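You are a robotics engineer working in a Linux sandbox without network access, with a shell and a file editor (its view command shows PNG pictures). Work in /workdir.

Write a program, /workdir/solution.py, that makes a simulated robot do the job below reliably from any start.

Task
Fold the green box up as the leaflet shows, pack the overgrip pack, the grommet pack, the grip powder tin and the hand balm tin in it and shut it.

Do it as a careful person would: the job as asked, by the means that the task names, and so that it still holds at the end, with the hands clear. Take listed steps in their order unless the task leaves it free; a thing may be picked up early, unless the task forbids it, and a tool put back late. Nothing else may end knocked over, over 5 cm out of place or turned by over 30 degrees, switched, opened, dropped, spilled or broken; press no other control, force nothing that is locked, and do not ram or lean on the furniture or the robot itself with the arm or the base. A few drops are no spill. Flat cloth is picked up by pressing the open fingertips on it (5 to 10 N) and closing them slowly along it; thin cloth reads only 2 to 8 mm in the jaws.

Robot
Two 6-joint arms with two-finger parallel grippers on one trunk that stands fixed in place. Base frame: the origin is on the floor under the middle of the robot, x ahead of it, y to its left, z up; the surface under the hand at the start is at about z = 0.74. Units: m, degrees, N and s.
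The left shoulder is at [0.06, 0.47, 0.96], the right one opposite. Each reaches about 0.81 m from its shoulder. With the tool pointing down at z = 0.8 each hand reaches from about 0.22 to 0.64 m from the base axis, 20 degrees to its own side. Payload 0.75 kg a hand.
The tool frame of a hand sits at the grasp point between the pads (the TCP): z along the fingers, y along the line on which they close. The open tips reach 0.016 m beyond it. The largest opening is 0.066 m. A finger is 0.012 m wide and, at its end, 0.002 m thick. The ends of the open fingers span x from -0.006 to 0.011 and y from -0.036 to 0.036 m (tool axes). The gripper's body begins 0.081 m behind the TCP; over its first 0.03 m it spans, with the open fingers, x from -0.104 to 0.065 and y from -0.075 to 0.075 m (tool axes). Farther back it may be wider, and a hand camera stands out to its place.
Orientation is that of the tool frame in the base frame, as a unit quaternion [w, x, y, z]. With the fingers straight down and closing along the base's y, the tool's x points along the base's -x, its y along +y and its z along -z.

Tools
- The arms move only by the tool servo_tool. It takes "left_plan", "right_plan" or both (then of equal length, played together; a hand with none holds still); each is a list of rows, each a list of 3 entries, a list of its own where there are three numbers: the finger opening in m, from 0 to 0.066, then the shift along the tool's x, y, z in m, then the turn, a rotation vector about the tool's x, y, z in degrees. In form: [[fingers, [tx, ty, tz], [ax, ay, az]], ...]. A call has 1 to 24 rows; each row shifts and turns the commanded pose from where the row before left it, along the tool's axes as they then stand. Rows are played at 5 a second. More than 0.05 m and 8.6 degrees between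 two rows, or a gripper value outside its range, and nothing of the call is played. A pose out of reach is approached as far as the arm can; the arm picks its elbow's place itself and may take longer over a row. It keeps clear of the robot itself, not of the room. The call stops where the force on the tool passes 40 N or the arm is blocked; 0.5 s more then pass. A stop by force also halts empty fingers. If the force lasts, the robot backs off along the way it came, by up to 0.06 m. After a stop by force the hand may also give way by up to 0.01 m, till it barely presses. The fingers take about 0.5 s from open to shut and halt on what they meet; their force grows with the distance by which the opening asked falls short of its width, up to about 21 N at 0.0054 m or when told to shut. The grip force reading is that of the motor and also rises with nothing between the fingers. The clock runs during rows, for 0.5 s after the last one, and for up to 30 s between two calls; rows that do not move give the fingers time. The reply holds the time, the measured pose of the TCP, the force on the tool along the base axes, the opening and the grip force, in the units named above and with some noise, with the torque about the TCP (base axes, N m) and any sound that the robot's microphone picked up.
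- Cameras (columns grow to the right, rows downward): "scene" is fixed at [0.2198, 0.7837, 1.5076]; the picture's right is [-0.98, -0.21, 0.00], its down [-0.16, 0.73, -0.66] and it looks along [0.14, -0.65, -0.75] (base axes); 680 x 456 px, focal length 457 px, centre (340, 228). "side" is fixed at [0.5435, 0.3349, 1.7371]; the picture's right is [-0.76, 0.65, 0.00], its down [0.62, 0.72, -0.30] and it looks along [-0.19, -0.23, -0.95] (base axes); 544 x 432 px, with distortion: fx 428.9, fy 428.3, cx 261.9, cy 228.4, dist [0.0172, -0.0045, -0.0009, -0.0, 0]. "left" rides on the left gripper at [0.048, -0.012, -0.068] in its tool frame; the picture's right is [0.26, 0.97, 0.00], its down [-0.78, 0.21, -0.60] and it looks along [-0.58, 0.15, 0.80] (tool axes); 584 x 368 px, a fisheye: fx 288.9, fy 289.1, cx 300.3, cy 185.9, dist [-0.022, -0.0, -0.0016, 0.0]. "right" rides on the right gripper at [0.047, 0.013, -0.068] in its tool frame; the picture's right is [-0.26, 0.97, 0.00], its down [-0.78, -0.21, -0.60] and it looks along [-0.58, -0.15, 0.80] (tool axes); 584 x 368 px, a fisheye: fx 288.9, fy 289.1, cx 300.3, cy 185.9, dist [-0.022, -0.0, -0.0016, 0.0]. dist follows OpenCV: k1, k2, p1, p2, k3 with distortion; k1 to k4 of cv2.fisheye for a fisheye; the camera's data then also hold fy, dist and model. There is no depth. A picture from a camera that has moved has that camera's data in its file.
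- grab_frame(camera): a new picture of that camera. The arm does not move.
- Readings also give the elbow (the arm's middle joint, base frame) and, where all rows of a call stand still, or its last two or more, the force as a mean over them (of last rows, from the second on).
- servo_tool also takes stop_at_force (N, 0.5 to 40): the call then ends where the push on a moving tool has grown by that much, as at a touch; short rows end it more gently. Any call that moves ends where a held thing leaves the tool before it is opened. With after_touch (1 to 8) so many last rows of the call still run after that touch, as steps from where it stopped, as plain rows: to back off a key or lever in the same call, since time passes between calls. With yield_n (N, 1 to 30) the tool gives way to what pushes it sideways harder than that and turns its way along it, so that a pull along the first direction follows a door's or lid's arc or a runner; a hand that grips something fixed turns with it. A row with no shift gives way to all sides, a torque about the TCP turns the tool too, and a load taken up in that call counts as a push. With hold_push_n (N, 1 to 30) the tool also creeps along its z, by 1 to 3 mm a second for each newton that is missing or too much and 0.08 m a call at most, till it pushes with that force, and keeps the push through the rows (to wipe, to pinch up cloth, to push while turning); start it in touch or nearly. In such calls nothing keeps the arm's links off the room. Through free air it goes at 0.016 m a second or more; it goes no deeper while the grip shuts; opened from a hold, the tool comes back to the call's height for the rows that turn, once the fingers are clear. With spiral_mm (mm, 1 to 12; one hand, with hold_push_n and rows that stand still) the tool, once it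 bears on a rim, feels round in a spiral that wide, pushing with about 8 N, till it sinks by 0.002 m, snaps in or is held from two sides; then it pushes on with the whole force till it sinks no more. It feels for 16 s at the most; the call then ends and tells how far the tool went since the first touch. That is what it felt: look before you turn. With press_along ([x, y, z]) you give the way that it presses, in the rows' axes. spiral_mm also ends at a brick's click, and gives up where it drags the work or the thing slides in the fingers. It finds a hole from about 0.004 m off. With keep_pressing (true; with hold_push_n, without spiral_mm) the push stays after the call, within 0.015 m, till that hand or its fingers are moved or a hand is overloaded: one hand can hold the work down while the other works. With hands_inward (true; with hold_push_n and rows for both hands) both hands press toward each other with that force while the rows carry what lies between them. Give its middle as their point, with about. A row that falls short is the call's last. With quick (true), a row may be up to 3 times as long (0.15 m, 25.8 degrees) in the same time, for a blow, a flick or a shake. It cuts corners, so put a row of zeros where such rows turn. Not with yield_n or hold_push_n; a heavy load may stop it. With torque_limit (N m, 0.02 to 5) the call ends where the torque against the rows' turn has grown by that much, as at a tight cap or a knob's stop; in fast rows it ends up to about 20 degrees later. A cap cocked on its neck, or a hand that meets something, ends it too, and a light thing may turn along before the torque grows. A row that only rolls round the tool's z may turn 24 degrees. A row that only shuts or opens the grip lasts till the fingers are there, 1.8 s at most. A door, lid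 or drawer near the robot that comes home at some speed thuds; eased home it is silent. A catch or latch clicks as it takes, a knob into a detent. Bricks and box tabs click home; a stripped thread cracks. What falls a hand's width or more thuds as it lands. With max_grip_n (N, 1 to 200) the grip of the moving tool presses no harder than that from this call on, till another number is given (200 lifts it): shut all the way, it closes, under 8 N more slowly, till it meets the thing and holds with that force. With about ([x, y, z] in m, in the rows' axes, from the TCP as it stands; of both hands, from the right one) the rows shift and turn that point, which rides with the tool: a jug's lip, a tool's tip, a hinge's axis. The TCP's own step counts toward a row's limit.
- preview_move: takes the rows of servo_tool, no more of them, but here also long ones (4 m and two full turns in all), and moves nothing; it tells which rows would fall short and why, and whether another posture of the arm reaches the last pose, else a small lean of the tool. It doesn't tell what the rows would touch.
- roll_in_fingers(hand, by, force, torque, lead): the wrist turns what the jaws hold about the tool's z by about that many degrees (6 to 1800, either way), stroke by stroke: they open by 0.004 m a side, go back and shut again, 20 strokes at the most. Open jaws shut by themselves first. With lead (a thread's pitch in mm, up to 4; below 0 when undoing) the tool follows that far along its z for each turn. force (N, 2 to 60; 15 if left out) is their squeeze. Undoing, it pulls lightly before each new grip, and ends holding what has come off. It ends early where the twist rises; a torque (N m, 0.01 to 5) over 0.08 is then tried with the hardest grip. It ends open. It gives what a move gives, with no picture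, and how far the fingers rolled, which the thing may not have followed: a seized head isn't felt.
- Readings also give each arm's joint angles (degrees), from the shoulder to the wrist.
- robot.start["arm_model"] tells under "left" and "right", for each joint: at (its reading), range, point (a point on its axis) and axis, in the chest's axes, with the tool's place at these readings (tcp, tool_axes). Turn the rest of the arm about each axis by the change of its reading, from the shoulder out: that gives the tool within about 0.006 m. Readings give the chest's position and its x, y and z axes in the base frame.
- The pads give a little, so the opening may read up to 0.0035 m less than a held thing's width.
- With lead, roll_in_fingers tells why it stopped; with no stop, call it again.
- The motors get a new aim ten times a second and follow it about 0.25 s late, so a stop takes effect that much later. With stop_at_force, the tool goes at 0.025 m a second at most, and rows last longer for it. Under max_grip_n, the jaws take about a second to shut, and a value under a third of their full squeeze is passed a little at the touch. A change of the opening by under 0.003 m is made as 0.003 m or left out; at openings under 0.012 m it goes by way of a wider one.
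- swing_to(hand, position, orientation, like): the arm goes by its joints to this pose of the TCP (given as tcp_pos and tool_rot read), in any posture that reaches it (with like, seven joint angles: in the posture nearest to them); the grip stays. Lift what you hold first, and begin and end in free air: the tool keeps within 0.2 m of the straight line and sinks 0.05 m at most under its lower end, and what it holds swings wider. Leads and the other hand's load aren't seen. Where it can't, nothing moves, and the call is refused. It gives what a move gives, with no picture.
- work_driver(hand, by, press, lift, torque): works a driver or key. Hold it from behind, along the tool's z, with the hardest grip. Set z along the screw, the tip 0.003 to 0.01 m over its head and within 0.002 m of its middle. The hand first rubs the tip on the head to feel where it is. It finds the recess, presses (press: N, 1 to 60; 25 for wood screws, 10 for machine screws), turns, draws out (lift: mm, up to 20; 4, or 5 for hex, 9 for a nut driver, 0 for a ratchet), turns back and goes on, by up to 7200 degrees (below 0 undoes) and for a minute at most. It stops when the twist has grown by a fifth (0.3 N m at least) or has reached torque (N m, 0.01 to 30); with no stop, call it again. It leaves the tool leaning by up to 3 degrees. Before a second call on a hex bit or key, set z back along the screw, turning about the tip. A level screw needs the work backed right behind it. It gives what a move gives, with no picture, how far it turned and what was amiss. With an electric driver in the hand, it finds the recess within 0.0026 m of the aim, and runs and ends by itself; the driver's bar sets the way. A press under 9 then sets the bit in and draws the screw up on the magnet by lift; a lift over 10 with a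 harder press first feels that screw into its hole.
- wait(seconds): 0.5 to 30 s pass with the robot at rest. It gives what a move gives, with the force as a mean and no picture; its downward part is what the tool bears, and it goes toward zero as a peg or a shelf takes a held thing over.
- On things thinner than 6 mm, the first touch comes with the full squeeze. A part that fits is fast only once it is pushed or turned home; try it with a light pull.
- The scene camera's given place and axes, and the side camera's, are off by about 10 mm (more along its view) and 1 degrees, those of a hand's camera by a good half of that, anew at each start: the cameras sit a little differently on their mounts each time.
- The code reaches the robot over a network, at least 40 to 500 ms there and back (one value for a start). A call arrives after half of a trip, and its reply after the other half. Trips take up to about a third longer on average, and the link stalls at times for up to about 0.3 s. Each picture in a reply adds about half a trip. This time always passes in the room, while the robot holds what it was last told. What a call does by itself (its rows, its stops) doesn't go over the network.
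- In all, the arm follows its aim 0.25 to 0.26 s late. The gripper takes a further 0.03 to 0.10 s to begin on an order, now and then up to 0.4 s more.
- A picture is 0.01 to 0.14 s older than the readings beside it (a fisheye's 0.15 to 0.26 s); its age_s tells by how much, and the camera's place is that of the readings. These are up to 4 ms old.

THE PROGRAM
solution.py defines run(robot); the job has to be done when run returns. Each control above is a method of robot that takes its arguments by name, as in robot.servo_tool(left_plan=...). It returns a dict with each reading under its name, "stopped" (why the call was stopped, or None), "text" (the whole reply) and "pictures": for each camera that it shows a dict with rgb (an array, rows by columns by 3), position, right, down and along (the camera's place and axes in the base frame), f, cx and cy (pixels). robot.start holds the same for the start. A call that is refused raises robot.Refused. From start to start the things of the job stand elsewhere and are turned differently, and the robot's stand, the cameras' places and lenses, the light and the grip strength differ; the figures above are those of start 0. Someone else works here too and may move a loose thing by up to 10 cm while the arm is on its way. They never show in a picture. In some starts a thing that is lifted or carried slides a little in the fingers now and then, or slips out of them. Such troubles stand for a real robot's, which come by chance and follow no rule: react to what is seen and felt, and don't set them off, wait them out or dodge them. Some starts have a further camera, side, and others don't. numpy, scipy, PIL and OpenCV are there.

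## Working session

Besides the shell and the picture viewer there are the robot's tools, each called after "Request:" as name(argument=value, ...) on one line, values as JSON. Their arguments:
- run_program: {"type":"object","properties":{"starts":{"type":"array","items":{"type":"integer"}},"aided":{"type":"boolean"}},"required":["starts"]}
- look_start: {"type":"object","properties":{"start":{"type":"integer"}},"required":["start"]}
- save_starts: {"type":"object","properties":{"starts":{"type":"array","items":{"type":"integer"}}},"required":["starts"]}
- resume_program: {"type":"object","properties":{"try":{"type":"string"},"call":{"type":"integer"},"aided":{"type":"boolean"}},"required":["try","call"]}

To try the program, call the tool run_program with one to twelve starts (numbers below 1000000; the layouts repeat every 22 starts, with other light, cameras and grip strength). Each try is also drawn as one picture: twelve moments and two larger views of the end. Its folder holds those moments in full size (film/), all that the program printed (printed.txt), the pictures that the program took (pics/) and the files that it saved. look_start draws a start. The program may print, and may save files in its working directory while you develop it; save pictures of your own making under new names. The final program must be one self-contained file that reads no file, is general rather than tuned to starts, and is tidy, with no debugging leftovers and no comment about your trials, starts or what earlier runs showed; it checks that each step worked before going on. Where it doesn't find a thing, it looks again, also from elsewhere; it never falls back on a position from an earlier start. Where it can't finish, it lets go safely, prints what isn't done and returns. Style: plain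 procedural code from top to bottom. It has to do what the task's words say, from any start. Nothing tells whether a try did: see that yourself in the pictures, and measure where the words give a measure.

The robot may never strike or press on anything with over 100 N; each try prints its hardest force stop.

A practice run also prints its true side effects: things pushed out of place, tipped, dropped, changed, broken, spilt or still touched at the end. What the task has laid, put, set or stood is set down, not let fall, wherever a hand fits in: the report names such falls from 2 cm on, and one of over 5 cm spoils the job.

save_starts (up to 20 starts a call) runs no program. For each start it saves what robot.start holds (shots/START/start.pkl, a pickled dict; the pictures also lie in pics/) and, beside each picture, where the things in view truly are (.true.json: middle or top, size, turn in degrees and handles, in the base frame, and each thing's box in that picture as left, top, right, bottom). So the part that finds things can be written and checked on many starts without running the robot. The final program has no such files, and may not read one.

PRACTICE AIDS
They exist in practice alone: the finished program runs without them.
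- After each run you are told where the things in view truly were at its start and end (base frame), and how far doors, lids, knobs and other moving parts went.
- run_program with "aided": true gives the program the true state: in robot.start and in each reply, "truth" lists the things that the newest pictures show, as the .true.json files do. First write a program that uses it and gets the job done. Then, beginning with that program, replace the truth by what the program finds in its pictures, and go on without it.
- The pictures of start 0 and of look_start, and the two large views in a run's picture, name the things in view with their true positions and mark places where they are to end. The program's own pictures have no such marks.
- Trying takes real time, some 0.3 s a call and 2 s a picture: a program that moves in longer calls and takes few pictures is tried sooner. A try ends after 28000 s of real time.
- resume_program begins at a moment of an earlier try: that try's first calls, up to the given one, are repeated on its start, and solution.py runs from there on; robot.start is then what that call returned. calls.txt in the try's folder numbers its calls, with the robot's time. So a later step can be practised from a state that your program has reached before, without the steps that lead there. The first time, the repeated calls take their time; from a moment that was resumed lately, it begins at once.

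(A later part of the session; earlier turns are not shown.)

View /workdir/v/m.png

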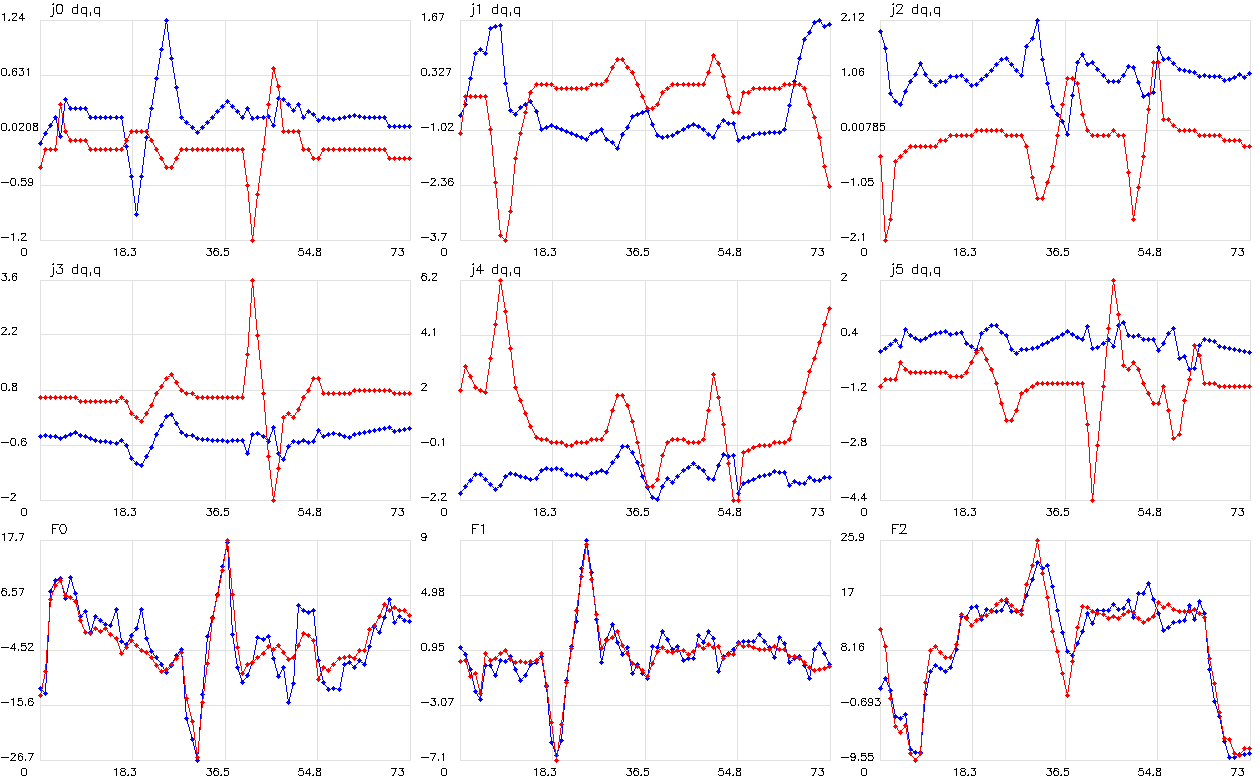

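```bash
cd /workdir && ls && cat mk out last && wc -l src/* dev/*
```

```text
dev
last
layouts.pkl
mk
mont.py
off.py
out
pics
plot.py
poses1.pkl
runs
shots
solution.py
src
start0
summ.py
t1.py
t10.py
t11.py
t12.py
t13.py
t14.py
t2.py
t3.py
t4.py
t5.py
t6.py
t7.py
t8.py
t9.py
v
#!/bin/bash
cat src/*.py dev/dbg.py $@ > solution.py; echo "run=quiet(run)" >> solution.py
#!/bin/bash
d=$(./last); echo $d $(date +%H:%M); sed 's/  */ /g;s/====*//' $d/printed.txt
#!/bin/bash
d=$(ls -d /workdir/runs/* | tail -1); echo $d
   83 src/a_geom.py
  181 src/b_arm.py
   81 src/c_box.py
  193 src/d_see.py
   11 src/e_util.py
   40 dev/base.py
   34 dev/cam.py
   47 dev/dbg.py
   46 dev/e2.py
   39 dev/e3.py
   24 dev/outline.py
   31 dev/x1.py
   14 dev/x2.py
   23 dev/x3.py
   21 dev/x_prim.py
  868 total
```

```bash
cd /workdir && cat src/a_geom.py src/b_arm.py
```

```text
import cv2
import numpy as np
from scipy.ndimage import gaussian_filter1d

X, Y, Z = np.eye(3)
TABLE = 0.74
HANDS = ("left", "right")
OPEN = 0.066
DOWN = np.diag([-1.0, 1.0, -1.0])

# What the program knows at the moment: readings, commands and estimates.
S = {}


# ---------------------------------------------------------------- geometry

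def turn(vector):
    """Rotation matrix of a rotation vector in degrees."""
    return cv2.Rodrigues(np.radians(np.asarray(vector, float)))[0]


def turn_of(R):
    """Rotation vector, in degrees, of a rotation matrix."""
    skew = np.array([R[2, 1] - R[1, 2], R[0, 2] - R[2, 0], R[1, 0] - R[0, 1]]) / 2
    if np.trace(R) > 2.999999:
        return np.degrees(skew)
    return np.degrees(cv2.Rodrigues(R)[0].ravel())


def unit(v):
    v = np.asarray(v, float)
    return v / (np.linalg.norm(v, axis=-1, keepdims=True) + 1e-12)


def sin(angle):
    return np.sin(np.radians(angle))


def cos(angle):
    return np.cos(np.radians(angle))


def atan(y, x):
    return np.degrees(np.arctan2(y, x))


def wrap(angle, period=360.0):
    return (angle + period / 2) % period - period / 2


def given_pose(pic):
    """The camera's place and axes as the picture states them."""
    u, _, vt = np.linalg.svd(np.array([pic["right"], pic["down"], pic["along"]], float).T)
    return np.array(pic["position"], float), u @ vt


def project(pic, pose, points):
    """Pixels at which a camera at this pose sees the points."""
    x, y, z = np.moveaxis((np.asarray(points) - pose[0]) @ pose[1], -1, 0)
    k = pic.get("dist")
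    if pic.get("model") == "fisheye":
        r = np.hypot(x, y) + 1e-12
        t = np.arctan2(r, z)
        t2 = np.minimum(t, 1.5) ** 2
        scale = t * (1 + t2 * (k[0] + t2 * (k[1] + t2 * (k[2] + t2 * k[3])))) / r
        u, v = x * scale, y * scale
    else:
        u, v = x / np.maximum(z, 1e-4), y / np.maximum(z, 1e-4)
        if k is not None:
            r2 = np.minimum(u * u + v * v, 2.0)
            scale = 1 + r2 * (k[0] + r2 * (k[1] + r2 * k[4]))
            du = 2 * k[2] * u * v + k[3] * (r2 + 2 * u * u)
            dv = 2 * k[3] * u * v + k[2] * (r2 + 2 * v * v)
            u, v = u * scale + du * (r2 < 2), v * scale + dv * (r2 < 2)
    return np.stack([pic["cx"] + pic["f"] * u, pic["cy"] + pic.get("fy", pic["f"]) * v], -1)


def sample(image, pixels):
    """The image's values at a grid of pixel positions; black outside it."""
    at = np.clip(pixels, -9, 9999).astype(np.float32)
    return cv2.remap(image.astype(np.float32), at[..., 0], at[..., 1], cv2.INTER_LINEAR)


# ---------------------------------------------------------------- the arms

SHOULDER = {"left": np.array([0.06, 0.47, 0.96]), "right": np.array([0.06, -0.47, 0.96])}
UPPER, FORE, WRIST, CRANK = 0.3058, 0.300, 0.1997, 11.22
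TIP = np.array([0.004, 0.0, 0.0153])          # middle of the shut fingers' end, tool axes
STICK = np.array([0.2, 1.15, 0.5, 0.12, 0.22, 0.15])       # degrees a joint trails by friction
SAG = np.array([0.0, 0.165, 0.07, 0.6, 0.4, 0.0])          # degrees per N m of weight
GIVE = np.array([0.37, 0.2, 0.2, 0.7, 0.6, 1.0])           # degrees per N m of push


def joint_frames(q):
    """Elbow and wrist (from the shoulder), the joints' axes, and the tool's axes."""
    waist = turn(Z * q[0])
    fore = waist @ turn(Y * (q[1] + q[2]))
    roll = fore @ turn(Z * q[3])
    R = roll @ turn(Y * q[4]) @ turn(Z * q[5])
    elbow = waist @ [sin(q[1] + CRANK), 0, cos(q[1] + CRANK)] * UPPER
    axes = np.array([Z, waist[:, 1], waist[:, 1], fore[:, 2], roll[:, 1], R[:, 2]])
    return elbow, elbow + fore[:, 2] * FORE, axes, R


def forward(hand, q):
    _, wrist, _, R = joint_frames(q)
    return SHOULDER[hand] + wrist + R[:, 2] * WRIST, R


def inverse(hand, p, R):
    """Joint angles for a tool pose; beyond reach the elbow's angle runs out of its range."""
    wrist = p - WRIST * R[:, 2] - SHOULDER[hand]
    span = np.linalg.norm(wrist)
    d = min(span, UPPER + FORE - 1e-4)
    heading, slope = atan(wrist[1], wrist[0]), atan(np.hypot(*wrist[:2]), wrist[2])
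    a = np.degrees(np.arccos((UPPER ** 2 + d * d - FORE ** 2) / (2 * UPPER * d)))
    b = np.degrees(np.arccos((FORE ** 2 + d * d - UPPER ** 2) / (2 * FORE * d)))
    W = (turn(Z * heading) @ turn(Y * (slope + b))).T @ R
    return np.array([heading, slope - a - CRANK, a + b + CRANK - 1000 * (span - d),
                     atan(W[1, 2], W[0, 2]), atan(np.hypot(*W[:2, 2]), W[2, 2]), atan(W[2, 1], -W[2, 0])])


def jacobian(q):
    """Tool shift (m) and turn (degrees) for one degree of each joint."""
    elbow, wrist, axes, R = joint_frames(q)
    levers = wrist + R[:, 2] * WRIST - np.array([0 * Z, 0 * Z, elbow, wrist, wrist, wrist])
    return np.vstack([np.radians(np.cross(axes, levers).T), axes.T])


def weight_on(q):
    """Rough torque of the arm's own weight on each joint."""
    elbow, wrist, axes, R = joint_frames(q)
    hand = 0.85 * R @ [-0.01, 0, 0.085]
    fore = hand + 1.27 * (wrist - elbow)
    whole = fore + 2.13 * elbow
    return (np.cross([whole, whole, fore, hand, hand, hand], -9.81 * Z) * axes).sum(1)


def true_pose(hand, q, x=None):
    """Where the tool really is at these joint readings, by the calibration."""
    c = (S["x"] if x is None else x)[PART[hand]]
    p, R = forward(hand, q + c[:6] + c[6:12] * weight_on(q))
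    stand = turn(c[15:18])
    return SHOULDER[hand] + stand @ (p - SHOULDER[hand]) + c[12:15], stand @ R


def joints_for(hand, p, R):
    """The joint readings at which the tool really is at this pose."""
    c = S["x"][PART[hand]]
    stand = turn(c[15:18])
    q = inverse(hand, SHOULDER[hand] + stand.T @ (p - c[12:15] - SHOULDER[hand]), stand.T @ R)
    return q - c[:6] - c[6:12] * weight_on(q)


def leeway(q):
    """Degrees by which a posture stays inside the comfortable range of the joints."""
    return min(67.5 - q[1], q[2] - 23, 170 - q[2], q[4] - 8, 121 - q[4], 110 - abs(q[3]), 168 - abs(q[5]))


def take_readings(reply):
    S["reply"] = reply
    for hand, side in zip(HANDS, (-1, 1)):
        q = np.delete(reply[hand + "_joint angles"], 2) * np.array([side, 1, 1, side, 1, side])
        J = jacobian(q)[:3] * 400
        miss = (reply[hand + "_tcp_pos"] - forward(hand, q)[0]) * 400
        S[hand]["q"] = q + np.linalg.solve(J.T @ J + np.eye(6), J.T @ miss)
        S[hand]["opening"] = reply[hand + "_opening"]


def tip_pose(hand):
    """Measured place of the fingers' end, and the tool's axes."""
    p, R = true_pose(hand, S[hand]["q"])
    return p + R @ TIP, R


def restart_command(hand, rise, doubt):
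    """Take the measured pose, raised a little, as the commanded one."""
    arm = S[hand]
    p, R = forward(hand, arm["q"])
    arm["command"] = (p + rise * Z, R)
    arm["doubt"] = np.diag([doubt] * 3 + [100 * doubt] * 3) ** 2
    arm["aim"] = (*tip_pose(hand), arm["aim"][2] if "aim" in arm else OPEN, np.zeros(3))
    arm["aim_q"] = arm["q"]
    arm["lead"] = np.zeros(6)


def trim_command(hand):
    """Learn from a free move where the commanded pose really stands."""
    arm = S[hand]
    J = jacobian(arm["q"])
    noise = J @ np.diag([0.15, 0.25, 0.3, 0.25, 0.25, 0.3]) ** 2 @ J.T + np.diag([7e-4] * 3 + [0.05] * 3) ** 2
    doubt = arm["doubt"] + np.diag([2e-4] * 3 + [0.02] * 3) ** 2
    (p, R), (p0, R0) = forward(hand, arm["q"]), forward(hand, arm["aim_q"])
    miss = np.r_[p - p0, turn_of(R @ R0.T)]
    noise *= max(1.0, miss @ np.linalg.solve(doubt + noise, miss) / 12)
    gain = doubt @ np.linalg.inv(doubt + noise)
    shift = gain @ miss
    arm["doubt"] = doubt - gain @ doubt
    arm["command"] = (arm["command"][0] + shift[:3], turn(shift[3:]) @ arm["command"][1])


def between(a, b, t):
    """The aim (tip, axes, opening, push) a part t of the way from a to b."""
    return (a[0] + t * (b[0] - a[0]), a[1] @ turn(t * turn_of(a[1].T @ b[1])),
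            a[2] + t * (b[2] - a[2]), a[3] + t * (b[3] - a[3]))


def row_for(hand, aim):
    """The servo row that takes the hand to an aim, ahead of friction, sag and the wanted push."""
    arm = S[hand]
    tip, axes, opening, push = aim
    q = joints_for(hand, tip - axes @ TIP, axes)
    torque = np.degrees(jacobian(q)[:3].T @ push)
    growth = np.degrees(jacobian(q)[:3].T @ (push - arm["aim"][3]))
    arm["lead"] = np.clip(arm["lead"] + (q - arm["aim_q"] + GIVE * growth) / 0.08, -1, 1)
    p, R = forward(hand, q + STICK * arm["lead"] - SAG * weight_on(q) + GIVE * torque)
    p0, R0 = arm["command"]
    shift, spin = R0.T @ (p - p0), turn_of(R0.T @ R)
    shift /= max(1.0, np.linalg.norm(shift) / 0.049)
    spin /= max(1.0, np.linalg.norm(spin) / 8.5)
    arm.update(command=(p0 + R0 @ shift, R0 @ turn(spin)), aim=aim, aim_q=q)
    return [float(np.clip(opening, 0, OPEN)), shift.tolist(), spin.tolist()]


def play(tracks, free=True, **options):
    """Take the hands through their aims, one a row."""
    for hand, track in tracks.items():
        if min(leeway(joints_for(hand, tip - R @ TIP, R)) for tip, R, _, _ in track) < -4:
            raise RuntimeError(f"the {hand} hand does not reach")
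    count = max(map(len, tracks.values()))
    for first in range(0, count, 24):
        rows = range(first, min(count, first + 24))
        plans = {hand + "_plan": [row_for(hand, track[min(i, len(track) - 1)]) for i in rows]
                 for hand, track in tracks.items()}
        take_readings(S["robot"].servo_tool(**plans, **options))
        if S["reply"]["stopped"] or "out of reach" in S["reply"]["text"]:
            for hand in tracks:
                restart_command(hand, 0.0, 0.008)
            return False
    if free:
        for hand in tracks:
            trim_command(hand)
    return True


def track_through(hand, aims, step):
    """Rows' aims along straight lines through the given ones; what an aim leaves out stays."""
    last, track = S[hand]["aim"], []
    for aim in aims:
        aim = tuple(old if new is None else np.asarray(new, float)
                    for old, new in zip(last, (*aim, None, None, None)))
        count = int(max(np.linalg.norm(aim[0] - last[0]) / step,
                        np.linalg.norm(turn_of(last[1].T @ aim[1])) / 7)) + 1
        track += [between(last, aim, (i + 1) / count) for i in range(count)]
        last = aim
    return track


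def move(hand, *aims, step=0.025, free=True, **options):
    """Move one hand through aims: (tip, axes, opening, push)."""
    track = track_through(hand, aims, step)
    return play({hand: track + track[-1:]}, free, **options)
```

```bash
cd /workdir && cat src/c_box.py src/d_see.py src/e_util.py
```

```text
# ---------------------------------------------------------------- the box

# The flat blank in mm: x across it, y from the front wall to the lid, the floor's middle at 0.
# A panel: its parent, a point on its crease, the crease's axis, and its outline (anticlockwise).
def both_sides(half):
    return half + [(-x, y) for x, y in half[::-1]]


def mirrored(outline, sx, sy):
    return [(sx * x, sy * y) for x, y in outline[::sx * sy]]


SIDE = [(86.5, -73.3), (139.7, -73.3), (139.7, 73.3), (86.5, 73.3)]
EAR = [(137.8, 73.3), (137.8, 113), (128.3, 133.2), (89.5, 133.2), (89.5, 73.3)]
WING = [(82.5, 135.7), (94, 139.6), (104.4, 148.6), (112.9, 159.4), (120.3, 171.8), (127.2, 186),
        (127.2, 249), (82.5, 266.2)]
PANELS = {
    "floor": (None, (0, 0), Z, both_sides([(86.5, -76.5), (86.5, 76.5)])),
    "front wall": ("floor", (0, -76.5), -X, both_sides([(86, -129.5), (86, -76.5)])),
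    "wall top": ("front wall", (0, -129.5), -X, both_sides([(83.7, -136.3), (83.7, -129.5)])),
    "inner wall": ("wall top", (0, -136.3), -X, both_sides([(81, -188.3), (83.7, -136.3)])),
    "back wall": ("floor", (0, 76.5), X, both_sides([(86, 76.5), (86, 129.4)])),
    "lid": ("back wall", (0, 129.4), X, both_sides([(82.5, 129.4), (82.5, 272.5)])),
    "lid flap": ("lid", (0, 272.5), X, both_sides([(77.4, 272.5), (65.7, 317.6)])),
}
for flank, sx in (("left", -1), ("right", 1)):
    PANELS[flank + " side"] = ("floor", (86.5 * sx, 0), -sx * Y, mirrored(SIDE, sx, 1))
    PANELS[flank + " front ear"] = (flank + " side", (0, -73.3), -X, mirrored(EAR, sx, -1))
    PANELS[flank + " back ear"] = (flank + " side", (0, 73.3), X, mirrored(EAR, sx, 1))
    PANELS[flank + " lid wing"] = ("lid", (82.5 * sx, 0), -sx * Y, mirrored(WING, sx, 1))
CREASES = list(PANELS)[1:]
CARD = 0.003

# The estimate S["x"], with covariance S["P"]: the box's x, y and heading, its creases' angles, for
# each arm its joints' offsets and give, its stand and its camera's mount, and the fixed cameras.
PART = {"box": slice(0, 3), "creases": slice(3, 17), "left": slice(17, 41), "right": slice(41, 65),
        "scene": slice(65, 71), "side": slice(71, 77), "jitter": slice(77, 83)}
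INDEX = {name: 3 + i for i, name in enumerate(CREASES)}
ARM_DOUBT = ([1.5] * 6 + [1e-4, 0.04, 0.08, 0.3, 0.3, 1e-4] + [0.004] * 3 + [0.4] * 3
             + [0.005] * 3 + [0.4] * 3)
CAMERA_DOUBT = [0.012] * 3 + [1.0] * 3
JITTER = [0.0005] * 3 + [0.1] * 3


def box_axes():
    return turn(Z * S["x"][2])


def at(x, y, z):
    """Base-frame place of a point given in mm in the box's axes, z from the table."""
    return np.r_[S["x"][:2], TABLE] + box_axes() @ [x, y, z] / 1000


def in_box(point):
    return (np.asarray(point) - at(0, 0, 0)) @ box_axes() * 1000


def angle(crease):
    return S["x"][INDEX[crease]]


def panel_frames(x):
    """For each panel the (origin, axes) that take points of the flat blank to the base frame."""
    frames = {"floor": (np.array([x[0], x[1], TABLE + CARD / 2]), turn(Z * x[2]))}
    for name in CREASES:
        parent, point, axis, _ = PANELS[name]
        origin, R = frames[parent]
        pivot = np.r_[point, 0] / 1000
        folded = R @ turn(axis * x[INDEX[name]])
        frames[name] = (origin + R @ pivot - folded @ pivot, folded)
    return frames


def loosen(index, doubt, value=None):
    """Admit that parts of the estimate may have changed."""
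    index = np.arange(len(S["x"]))[index]
    S["P"][index, index] += np.square(doubt)
    if value is not None:
        S["x"][index] = value


# ---------------------------------------------------------------- seeing

def rim_points():
    """Points along the panels' cut edges: panel's number, place in the flat blank, outward way."""
    rims = []
    for number, (name, (_, _, _, outline)) in enumerate(PANELS.items()):
        corners = np.array(outline, float)
        for a, b in zip(corners, np.roll(corners, -1, 0)):
            length = np.linalg.norm(b - a)
            out = np.array([b[1] - a[1], a[0] - b[0]]) / length
            for t in np.linspace(3 / length, 1 - 3 / length, int(length / 4)):
                p = a + t * (b - a)
                if name == "inner wall" and out[1] < -0.9 and 28 < abs(p[0]) < 68:
                    if not 34 < abs(p[0]) < 62:
                        continue
                    p = p + 3 * out
                beyond = tuple(p + 0.5 * out)
                if all(cv2.pointPolygonTest(np.float32(o), beyond, False) < 0 for _, _, _, o in PANELS.values()):
                    rims.append((number, np.r_[p, 0] / 1000, np.r_[out, 0]))
    return [np.array(column) for column in zip(*rims)]


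RIM_PANEL, RIM_AT, RIM_OUT = rim_points()


def mount(hand, x):
    """The hand camera's place and axes in the tool frame."""
    p, R = S[hand]["mount"]
    c = x[PART[hand]]
    return p + c[18:21], turn(c[21:24]) @ R


def camera_pose(pic, x=None):
    x = S["x"] if x is None else x
    name = pic["name"]
    if name in HANDS:
        (p, R), (mp, mR) = true_pose(name, pic["q"][name], x), mount(name, x)
        p, R, c = p + R @ mp, R @ mR, x[PART["jitter"]]
    else:
        (p, R), c = given_pose(pic), x[PART[name]]
    return p + c[:3], turn(c[3:]) @ R


def tagged(pic, name):
    return dict(pic, name=name, q={hand: S[hand]["q"] for hand in HANDS},
                opening={hand: S[hand]["opening"] for hand in HANDS})


def picture(name):
    if name in HANDS:
        take_readings(S["robot"].wait(seconds=0.5))
    return tagged(S["robot"].grab_frame(camera=name)["pictures"][name], name)


def greenness(rgb):
    return (rgb[..., 1] - np.maximum(rgb[..., 0], rgb[..., 2] * 0.95)) / (rgb[..., 1] + rgb[..., 0] + 10.0)


def cross_cuts(pic, pose, points, along, out, reach):
    """Colours across edges, every half pixel from inside out, and pixels moved per metre of the point."""
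    uv = project(pic, pose, points)
    slopes = np.stack([project(pic, pose, points + 1e-5 * e) - uv for e in np.eye(3)], -1) / 1e-5
    normal = unit(np.einsum("nij,nj->ni", slopes, along))[:, ::-1] * [1, -1]
    normal *= np.where(np.einsum("ni,nij,nj->n", normal, slopes, out) < 0, -1, 1)[:, None]
    steps = np.arange(-reach - 5, reach + 5.1, 0.5)
    colours = sample(pic["rgb"], uv[:, None] + normal[:, None] * steps[:, None])
    return colours, np.einsum("ni,nij->nj", normal, slopes)


def strongest(rise, allowed, least):
    """Offset, in pixels, of the best allowed peak in each cut, and whether there is one."""
    middle = rise.shape[1] // 2
    offsets = (np.arange(rise.shape[1]) - middle) / 2
    before, after = np.roll(rise, 1, 1), np.roll(rise, -1, 1)
    peaks = allowed & (rise >= before) & (rise >= after) & (rise > least) & (abs(offsets) <= offsets[-1] - 5)
    best = (np.arange(len(rise)), (rise * peaks / (1 + 2 * (offsets / offsets[-1]) ** 2)).argmax(1))
    fine = 0.25 * (before - after)[best] / ((before - 2 * rise + after)[best] - 1e-9)
    return offsets[best[1]] + fine, peaks[best]


def finger_edges(pic, x, reach):
    """Misses between the fingers' modelled and seen outlines, and their slopes by the estimate."""
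    hand = pic["name"]
    half = pic["opening"][hand] * 500
    lines = []
    for side in (-1, 1):
        for start, way, lengths, out in (
                ((-0.8, half - 0.1, 15.3), (-0.365, 0.101, -1), np.arange(2, 56, 3), -X),
                ((8.8, half + 2.4, 15.3), (0.201, 0.428, -1), np.arange(3, 46, 3), X),
                ((-0.8, half - 0.1, 15.3), (1, 0, 0), np.arange(2, 8.1, 1.5), Z)):
            start, way = np.array(start) * [1, side, 1], np.array(way) * [1, side, 1]
            lines += [((start + s * way) / 1000, way, out) for s in lengths]
    points, along, out = map(np.array, zip(*lines))
    pose = mount(hand, x)
    colours, pull = cross_cuts(pic, pose, points, along, out, reach)
    light = colours[..., 1]
    allowed = (np.roll(light, 8, 1) < 80) & (np.roll(light, -8, 1) > 65)
    miss, found = strongest(gaussian_filter1d(light, 1.5, axis=1, order=1), allowed, 3)
    H = np.zeros((len(points), len(x)))
    H[:, PART[hand]][:, 18:] = -np.c_[pull, np.radians(np.cross(points - pose[0], pull))]
    return miss[found], H[found]


def camera_slopes(pic, x):
    """Shift and turn of the camera for a change in each part of the estimate."""
    p, R = camera_pose(pic, x)
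    slopes = np.zeros((6, len(x)))
    for i in np.r_[PART[pic["name"]], PART["jitter"]]:
        p1, R1 = camera_pose(pic, x + 1e-4 * (np.arange(len(x)) == i))
        slopes[:, i] = np.r_[p1 - p, turn_of(R1 @ R.T)] / 1e-4
    return slopes


def box_edges(pic, x, reach):
    """Misses between the card's modelled and seen edges, and their slopes by the estimate."""
    pose, frames = camera_pose(pic, x), panel_frames(x)
    origins, axes = (np.array([frames[name][i] for name in PANELS])[RIM_PANEL] for i in (0, 1))
    points = origins + np.einsum("nij,nj->ni", axes, RIM_AT)
    out = np.einsum("nij,nj->ni", axes, RIM_OUT)
    sight = unit(pose[0] - points)
    face = axes[:, :, 2] * np.sign((axes[:, :, 2] * sight).sum(1))[:, None]
    points = points - face * CARD / 2 * np.sign((out * sight).sum(1))[:, None]
    colours, pull = cross_cuts(pic, pose, points, np.cross(out, face), out, reach)
    green = greenness(colours)
    allowed = (np.roll(green, 9, 1) > 0.07) & (np.roll(green, -7, 1) < 0.02) & (np.roll(colours[..., 0], -7, 1) > 80)
    miss, found = strongest(gaussian_filter1d(colours[..., 0], 1.5, axis=1, order=1), allowed, 2)
    found &= ~((abs(abs(RIM_AT[:, 0]) - 0.087) < 0.004) & (abs(RIM_AT[:, 1]) < 0.14))
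    H = -np.c_[pull, np.radians(np.cross(points - pose[0], pull))] @ pic["slopes"]
    H[:, :2] = pull[:, :2]
    for number, name in enumerate(PANELS):
        on = RIM_PANEL == number
        while name:
            parent, point, axis, _ = PANELS[name]
            origin, R = frames[name]
            swing = np.cross(R @ axis, points[on] - origin - R @ np.r_[point, 0] / 1000)
            H[on, INDEX.get(name, 2)] = np.radians((swing * pull[on]).sum(1))
            name = parent
    return miss[found], H[found]


def fit(pic, edges, reaches):
    """Correct the estimate so that modelled edges fall on seen ones; returns how many then do."""
    jitter = PART["jitter"]
    S["P"][jitter], S["P"][:, jitter] = 0, 0
    loosen(jitter, JITTER, 0)
    pic["slopes"] = camera_slopes(pic, S["x"])
    root = np.linalg.cholesky(S["P"])
    u = np.zeros(len(root))
    for reach in reaches:
        miss, H = edges(pic, S["x"] + root @ u, reach)
        H = H @ root
        wanted = miss + H @ u
        for width in (reach, reach / 2, reach / 4, reach / 5, reach / 5):
            weight = 1 / (1 + ((wanted - H @ u) / width) ** 2) / max(1, reach / 5) ** 2
            knowledge = np.eye(len(u)) + H.T @ (H * weight[:, None])
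            u = np.linalg.solve(knowledge, H.T @ (weight * wanted))
    S["x"] = S["x"] + root @ u
    S["P"] = root @ np.linalg.solve(knowledge, root.T)
    return int((abs(wanted - H @ u) < 1.2).sum()), len(miss)


def find_blank(pics):
    """Rough place and heading of the flat blank, from pictures laid onto the table."""
    cell = 0.005
    gx, gy = np.meshgrid(np.arange(-0.2, 1.1, cell), np.arange(-0.9, 1.0, cell))
    votes = np.zeros(gx.shape, np.float32)
    for pic in pics:
        rgb = sample(pic["rgb"], project(pic, camera_pose(pic), np.stack([gx, gy, 0 * gx + TABLE], -1)))
        votes += (greenness(rgb) > 0.07) * 1.0 - ((greenness(rgb) < 0.02) & (rgb[..., 0] > 110))
    best = (0, None)
    for heading in range(-180, 180, 3):
        stencil = np.zeros((141, 141), np.float32)
        for _, _, _, outline in PANELS.values():
            corners = np.array(outline) / 1000 / cell @ turn(Z * heading)[:2, :2].T + 70
            cv2.fillPoly(stencil, [np.int32(corners.round())], 1.0)
        _, score, _, (i, j) = cv2.minMaxLoc(cv2.matchTemplate(votes, stencil, cv2.TM_CCORR) / stencil.sum())
        if score > best[0]:
            best = (score, (gx[j + 70, i + 70], gy[j + 70, i + 70], heading))
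    return best


def begin(robot):
    S.clear()
    S.update(robot=robot, left={}, right={}, x=np.zeros(83))
    S["P"] = np.diag([0.03, 0.03, 5] + [0.05] * 14 + ARM_DOUBT * 2 + CAMERA_DOUBT * 2 + JITTER) ** 2
    S["fixed"] = [name for name in ("scene", "side") if name in robot.start["pictures"]]
    take_readings(robot.start)
    for hand in HANDS:
        (p, R), (cp, cR) = forward(hand, S[hand]["q"]), given_pose(robot.start["pictures"][hand])
        S[hand]["mount"] = (R.T @ (cp - p), R.T @ cR)
        restart_command(hand, 0.008, 0.008)


# ---------------------------------------------------------------- getting ready

def attitude(heading, pitch=0.0, roll=0.0, twist=0.0):
    """Tool axes: pointing down, then pitched towards a heading and rolled (fingertips to its left)."""
    return turn(Z * heading) @ turn(X * roll) @ turn(-Y * pitch) @ turn(Z * twist) @ DOWN


def bearing(hand, point):
    return atan(*(point - SHOULDER[hand])[1::-1])
```

```bash
cd /workdir && cat dev/dbg.py dev/x1.py dev/x2.py dev/x3.py dev/x_prim.py; ls runs; cat off.py mont.py v
```

```text
import pickle, sys, os
np.set_printoptions(precision=1,suppress=True,linewidth=200)
SHORT={'front wall':'F','wall top':'T','inner wall':'I','back wall':'B','lid':'Lid','lid flap':'Fl','left side':'LS','right side':'RS','left front ear':'LFE','left back ear':'LBE','right front ear':'RFE','right back ear':'RBE','left lid wing':'LW','right lid wing':'RW'}
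def truth_of(reply):
    return {t['name'].replace('green box ',''):t for t in reply.get('truth') or []}
def tell(tag,cam='side',hand=None):
    T=truth_of(S['robot'].grab_frame(camera=cam)) if cam else truth_of(S['reply'])
    b=T.get('green box',{})
    s=' '.join(f"{SHORT[n]}={T[n]['now']:.0f}" for n in SHORT if n in T and abs(T[n]['now'])>0.4)
    e=''
    if hand: e=f"tip {in_box(tip_pose(hand)[0])} miss {in_box(tip_pose(hand)[0])-in_box(S[hand]['aim'][0])} F {np.array(S['reply'][hand+'_contact_force']).round(0)} g {S[hand]['opening']*1000:.0f}"+(f" q {S[hand]['q'].round(0)} dq {S[hand]['q']-S[hand]['aim_q']} lead {S[hand]['lead']}" if VERB else '')
    print(f"[{S['reply']['t']:.0f}] {tag}: box {in_box(b['centre']).round(0) if b else None} {b.get('yaw')} {b.get('tilt')} | {s} | {e}",S['reply']['stopped'] or '',[v for k,v in S['reply'].items() if 'sound' in k or 'heard' in k] or '')
    return T
def save(name):
    pickle.dump({k:v for k,v in S.items() if k!='robot'},open(name+'.pkl','wb')); print('saved',name,'t',S['reply']['t'])
def load(robot,path):
    S.clear(); S.update(pickle.load(open(path,'rb'))); S['robot']=robot

VERB=False
def quiet(f):
    def g(robot):
        try: f(robot)
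        except Exception:
            import traceback; print(traceback.format_exc()[-700:])
        print('='*1600)
    return g
class Counting:
    def __init__(s,r): s.r=r; s.start=r.start; s.Refused=r.Refused
    def __getattr__(s,n):
        f=getattr(s.r,n)
        def g(**k):
            v=f(**k); S['calls']=S.get('calls',0)+1
            if n!='grab_frame': LOG.append(dict({k:x for k,x in v.items() if k!='pictures'},call=S['calls'],tool=n,cmd={h:S[h].get('command') for h in HANDS},aim={h:S[h].get('aim') for h in HANDS}))
            if v.get('truth'): TRUTH.update(truth_of(v))
            return v
        return g
TRUTH={}; LOG=[]
def save(name):
    pickle.dump({k:v for k,v in S.items() if k!='robot'},open(name+'.pkl','wb')); print('saved',name,'call',S.get('calls'),'t',S['reply']['t'])
def quiet(f):
    def g(robot):
        try: f(Counting(robot))
        except Exception:
            import traceback; print(traceback.format_exc()[-700:])
        pickle.dump(LOG,open('log.pkl','wb'))
        print('='*1600)
    return g
def setup(robot):
    begin(robot)
    pics=[tagged(p,n) for n,p in robot.start['pictures'].items()]
    print([fit(p,finger_edges,(40,25,12,6,3,3)) for p in pics if p['name'] in HANDS])
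    S['x'][:3]=find_blank(pics)[1]
    print([fit(p,box_edges,(25,15,8,4,3)) for p in pics])
    for h,o,sg in(('left','right',1),('right','left',-1)):
        move(o,([0.3,-sg*0.42,1.0],attitude(sg*15)),step=0.04)
        for (x,y,z),pitch,roll,tw in(((0,110,110),-5,0,-70),((-30,100,80),25,10,-30),((-30,80,90),0,0,70),((-20,120,80),35,-10,50),((0,100,70),5,0,0)):
            p=at(x,sg*y,z); R=attitude(bearing(h,p),pitch+5*(sg<0),sg*roll,sg*tw)
            move(h,(p,R)); pic=picture(h); n=fit(pic,finger_edges,(4,3)),fit(pic,box_edges,(25,12,6,3,3))
            print(h,n,'miss',1000*(forward(h,S[h]['q'])[0]-forward(h,S[h]['aim_q'])[0]))
    print(S['x'][:3]*[1000,1000,1])
def run(robot):
    setup(robot)
    yaw=S['x'][2]
    RR=attitude(yaw+90,35); RL=attitude(yaw-90,25,-12)
    move('right',(at(0,-55,40),RR)); tell('r',None,'right')
    move('left',(at(113,40,80),RL)); tell('l','scene','left')
    save('s1')
    for z in(12,8,6,4,2,0,-2):
        move('right',(at(0,-55,z),),step=0.005,free=z>7); tell(f'z{z}',None,'right')
    p=tip_pose('right')[0]; move('right',(p,None,None,-10*Z),free=False); tell('press',None,'right')
    s=np.sign(RL[:,1]@box_axes()[:,0]); off=RL[:,1]*s*0.033
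    for z in(12,6,3,1,-1,-3):
        move('left',(at(146,40,z)-off,),step=0.005,free=z>5); tell(f'z{z} {in_box(tip_pose("left")[0]+off)}',None,'left')
    robot.grab_frame(camera='left')
    for x,z in((141,-1),(137,-1),(136,2),(136,6),(135,12),(132,20),(129,27)):
        move('left',(at(x,40,z)-off,),step=0.003,free=False); tell(f'{x,z} {in_box(tip_pose("left")[0]+off)}','left','left')
    robot.grab_frame(camera='right');robot.grab_frame(camera='scene')
    move('left',(at(150,40,27)-off,),step=0.005); tell('released','left','left')
def run(robot):
    global VERB
    load(robot,'/workdir/runs/006_start1/s1.pkl')
    yaw=S['x'][2]
    RR=attitude(yaw+90,35); RL=attitude(yaw-90,25,-12)
    move('right',(at(0,-55,8),),(at(0,-55,6.5),None,None,-12*Z),step=0.005,free=False); tell('press',None,'right')
    s=np.sign(RL[:,1]@box_axes()[:,0]); off=RL[:,1]*s*0.033
    VERB=True
    for z in(30,27,24,21,18,15,12,9,6,3,1):
        move('left',(at(146,40,z)-off,),step=0.005,free=False); tell(f'z{z}',None,'left')
    VERB=False
    for x,z in((141,0),(137,0),(135,2),(134,6),(133,12),(130,20),(127,27)):
        move('left',(at(x,40,z)-off,),step=0.003,free=False); tell(f'{x,z} {in_box(tip_pose("left")[0]+off)}','left','left')
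    move('left',(at(150,40,27)-off,),step=0.005); tell('released','left','left')
def raw(hand,d,w=(0,0,0)):
    p0,R0=S[hand]['command']; shift=R0.T@np.array(d)/1000; spin=R0.T@np.array(w,float)
    S[hand]['command']=(p0+R0@shift,R0@turn(spin))
    take_readings(S['robot'].servo_tool(**{hand+'_plan':[[0.0,(shift/2).tolist(),(spin/2).tolist()]]*2+[[0.0,[0,0,0],[0,0,0]]]*3}))
    if S['reply']['stopped']: raise RuntimeError(S['reply']['stopped'])
def run(robot):
    load(robot,'/workdir/runs/006_start1/s1.pkl'); S['calls']=35
    move('left',([0.45,0.42,0.82],attitude(-7),0.0)); move('left',([0.45,0.42,0.755],))
    for d in([5,0,0],[5,0,0],[-5,0,0],[-5,0,0],[0,5,0],[0,-5,0],[0,0,10],[0,0,10],[0,0,10],[0,0,-10],[0,0,-10],[0,0,-10]): raw('left',d)
    for i in range(5): raw('left',[0,0,-3])
    for e in(Y,X):
        for sg in(1,1,1,-1,-1,-1,-1,-1,-1,1,1,1): raw('left',3*sg*e)
    for e in(X,Y,Z):
        for sg in(1,1,-1,-1,-1,-1,1,1): raw('left',[0,0,0],sg*e)
    for i in range(9): raw('left',[0,0,4])
    print(S['reply']['text'])
    p,R=forward('left',S['left']['q']); p=p+[0,0,0.05]
    from scipy.spatial.transform import Rotation
    for k in range(2):
        p=p+[0.03,0,0.02-0.05*k]
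        take_readings(robot.swing_to(hand='left',position=p.tolist(),orientation=np.roll(Rotation.from_matrix(R).as_quat(),1).tolist())); print('swing',(S['reply']['left_tcp_pos']-p)*1000,S['reply']['t'])
        S['left']['command']=(p,R); LOG[-1]['cmd']['left']=(p,R)
        for d in([0,0,0],[0,0,20],[0,0,-20]): raw('left',d); print((S['reply']['left_tcp_pos']-S['left']['command'][0])*1000)
def prim(name,hinge,heading,length,twist,W,cam='left'):
    h=S['x'][2]+heading; u=np.array([cos(h),sin(h),0]); H=at(*hinge,0)
    def pin(a,z,tilt,g,push=0):
        R=attitude(h,tilt,0,twist); v=u*cos(tilt)+Z*sin(tilt)
        return (H+(u*a+Z*z+v*g/2)/1000,R,g/1000,-push*Z)
    a0=length-66
    move('left',pin(a0+7,70,-5,66),pin(a0+7,20,-5,66)); robot=S['robot']; robot.grab_frame(camera=cam)
    move('left',pin(a0+7,9,-5,66),pin(a0+7,6,-5,66,3),pin(a0-3,6,-5,66,3),step=0.003,free=False); tell('touch',None,'left')
    move('left',pin(a0-3,3.7,-2,66,3),pin(a0-3,3.7,-2,66,W/2),pin(a0-3,3.7,-2,66,W),pin(a0-6,3.7,-2,63,W),pin(a0-6,3.7,-2,60,W),step=0.002,free=False); tell('pin',None,'left')
    for t,g in((4,60),(8,60),(12,57),(17,57),(24,57),(32,54),(40,54)):
        move('left',pin(a0-6+(60-g)-t/8,3.7+2.4*sin(t),t,g,W),step=0.002,free=False); T=tell(f't{t} f{S["reply"]["left_finger_force"]}',None,'left')
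        if TRUTH[name]['now']<t/2: break
    move('left',pin(-14,3.7,5,66,8),pin(-14,3.7,0,66,8),step=0.005,free=False); tell('back',cam)
    if TRUTH[name]['now']>10:
        move('left',pin(-14,3.7,3,55,15),pin(-14,4,8,35,15),pin(-12,4,14,0,12),step=0.003,free=False); tell('closed',cam,'left')
        move('left',pin(-14,4,5,50,5),step=0.005,free=False)
    move('left',pin(-14,70,0,66,0),free=False); tell('off',None)
def run(robot):
    load(robot,'/workdir/runs/006_start1/s1.pkl'); S['calls']=35
    move('right',(at(0,-250,140),))
    prim('right side',(86.5,40),0,53.2,-90,20)
003_start0
004_start1
005_start1
005_start20
006_start1
007_start1
008_start1
009_start1
010_start1
011_start1
012_start1
013_start1
014_start1
015_start1
016_start1
017_start1
018_start1
019_start1
import glob,json,types,time
for f in sorted(glob.glob('/workdir/src/*.py'))+['/workdir/dev/dbg.py']: exec(compile(open(f).read(),f,'exec'))
from plot import *
def readpic(f):
    p=json.load(open(f[:-4]+'.json')); p['rgb']=cv2.imread(f)[...,::-1].copy(); h=p['name']=f[:-4].split('_')[-1]
    if h in HANDS:
        cp,cR=given_pose(p); mp,mR=S[h]['mount']; R=cR@mR.T; S[h]['q']=inverse(h,cp-R@mp,R)
    return tagged(p,h)
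import cv2,sys,numpy as np
# mont.py out cols scale files... ; prefix r: rotates by 180
out,cols,sc=sys.argv[1],int(sys.argv[2]),float(sys.argv[3])
ims=[]
for f in sys.argv[4:]:
    im=cv2.imread(f)
    if ('left' in f or 'right' in f) : im=im[::-1,::-1].copy()
    im=cv2.resize(im,None,fx=sc,fy=sc,interpolation=cv2.INTER_CUBIC if sc>1 else cv2.INTER_AREA)
    cv2.putText(im,f.split('/')[-1][:-4],(5,18),0,0.55,(0,255,255),1); ims.append(im)
H=max(i.shape[0] for i in ims);W=max(i.shape[1] for i in ims)
rows=(len(ims)+cols-1)//cols
M=np.zeros((rows*H,cols*W,3),np.uint8)
for k,i in enumerate(ims): M[k//cols*H:k//cols*H+i.shape[0],k%cols*W:k%cols*W+i.shape[1]]=i
cv2.imwrite(out,M)cat: v: Is a directory
```

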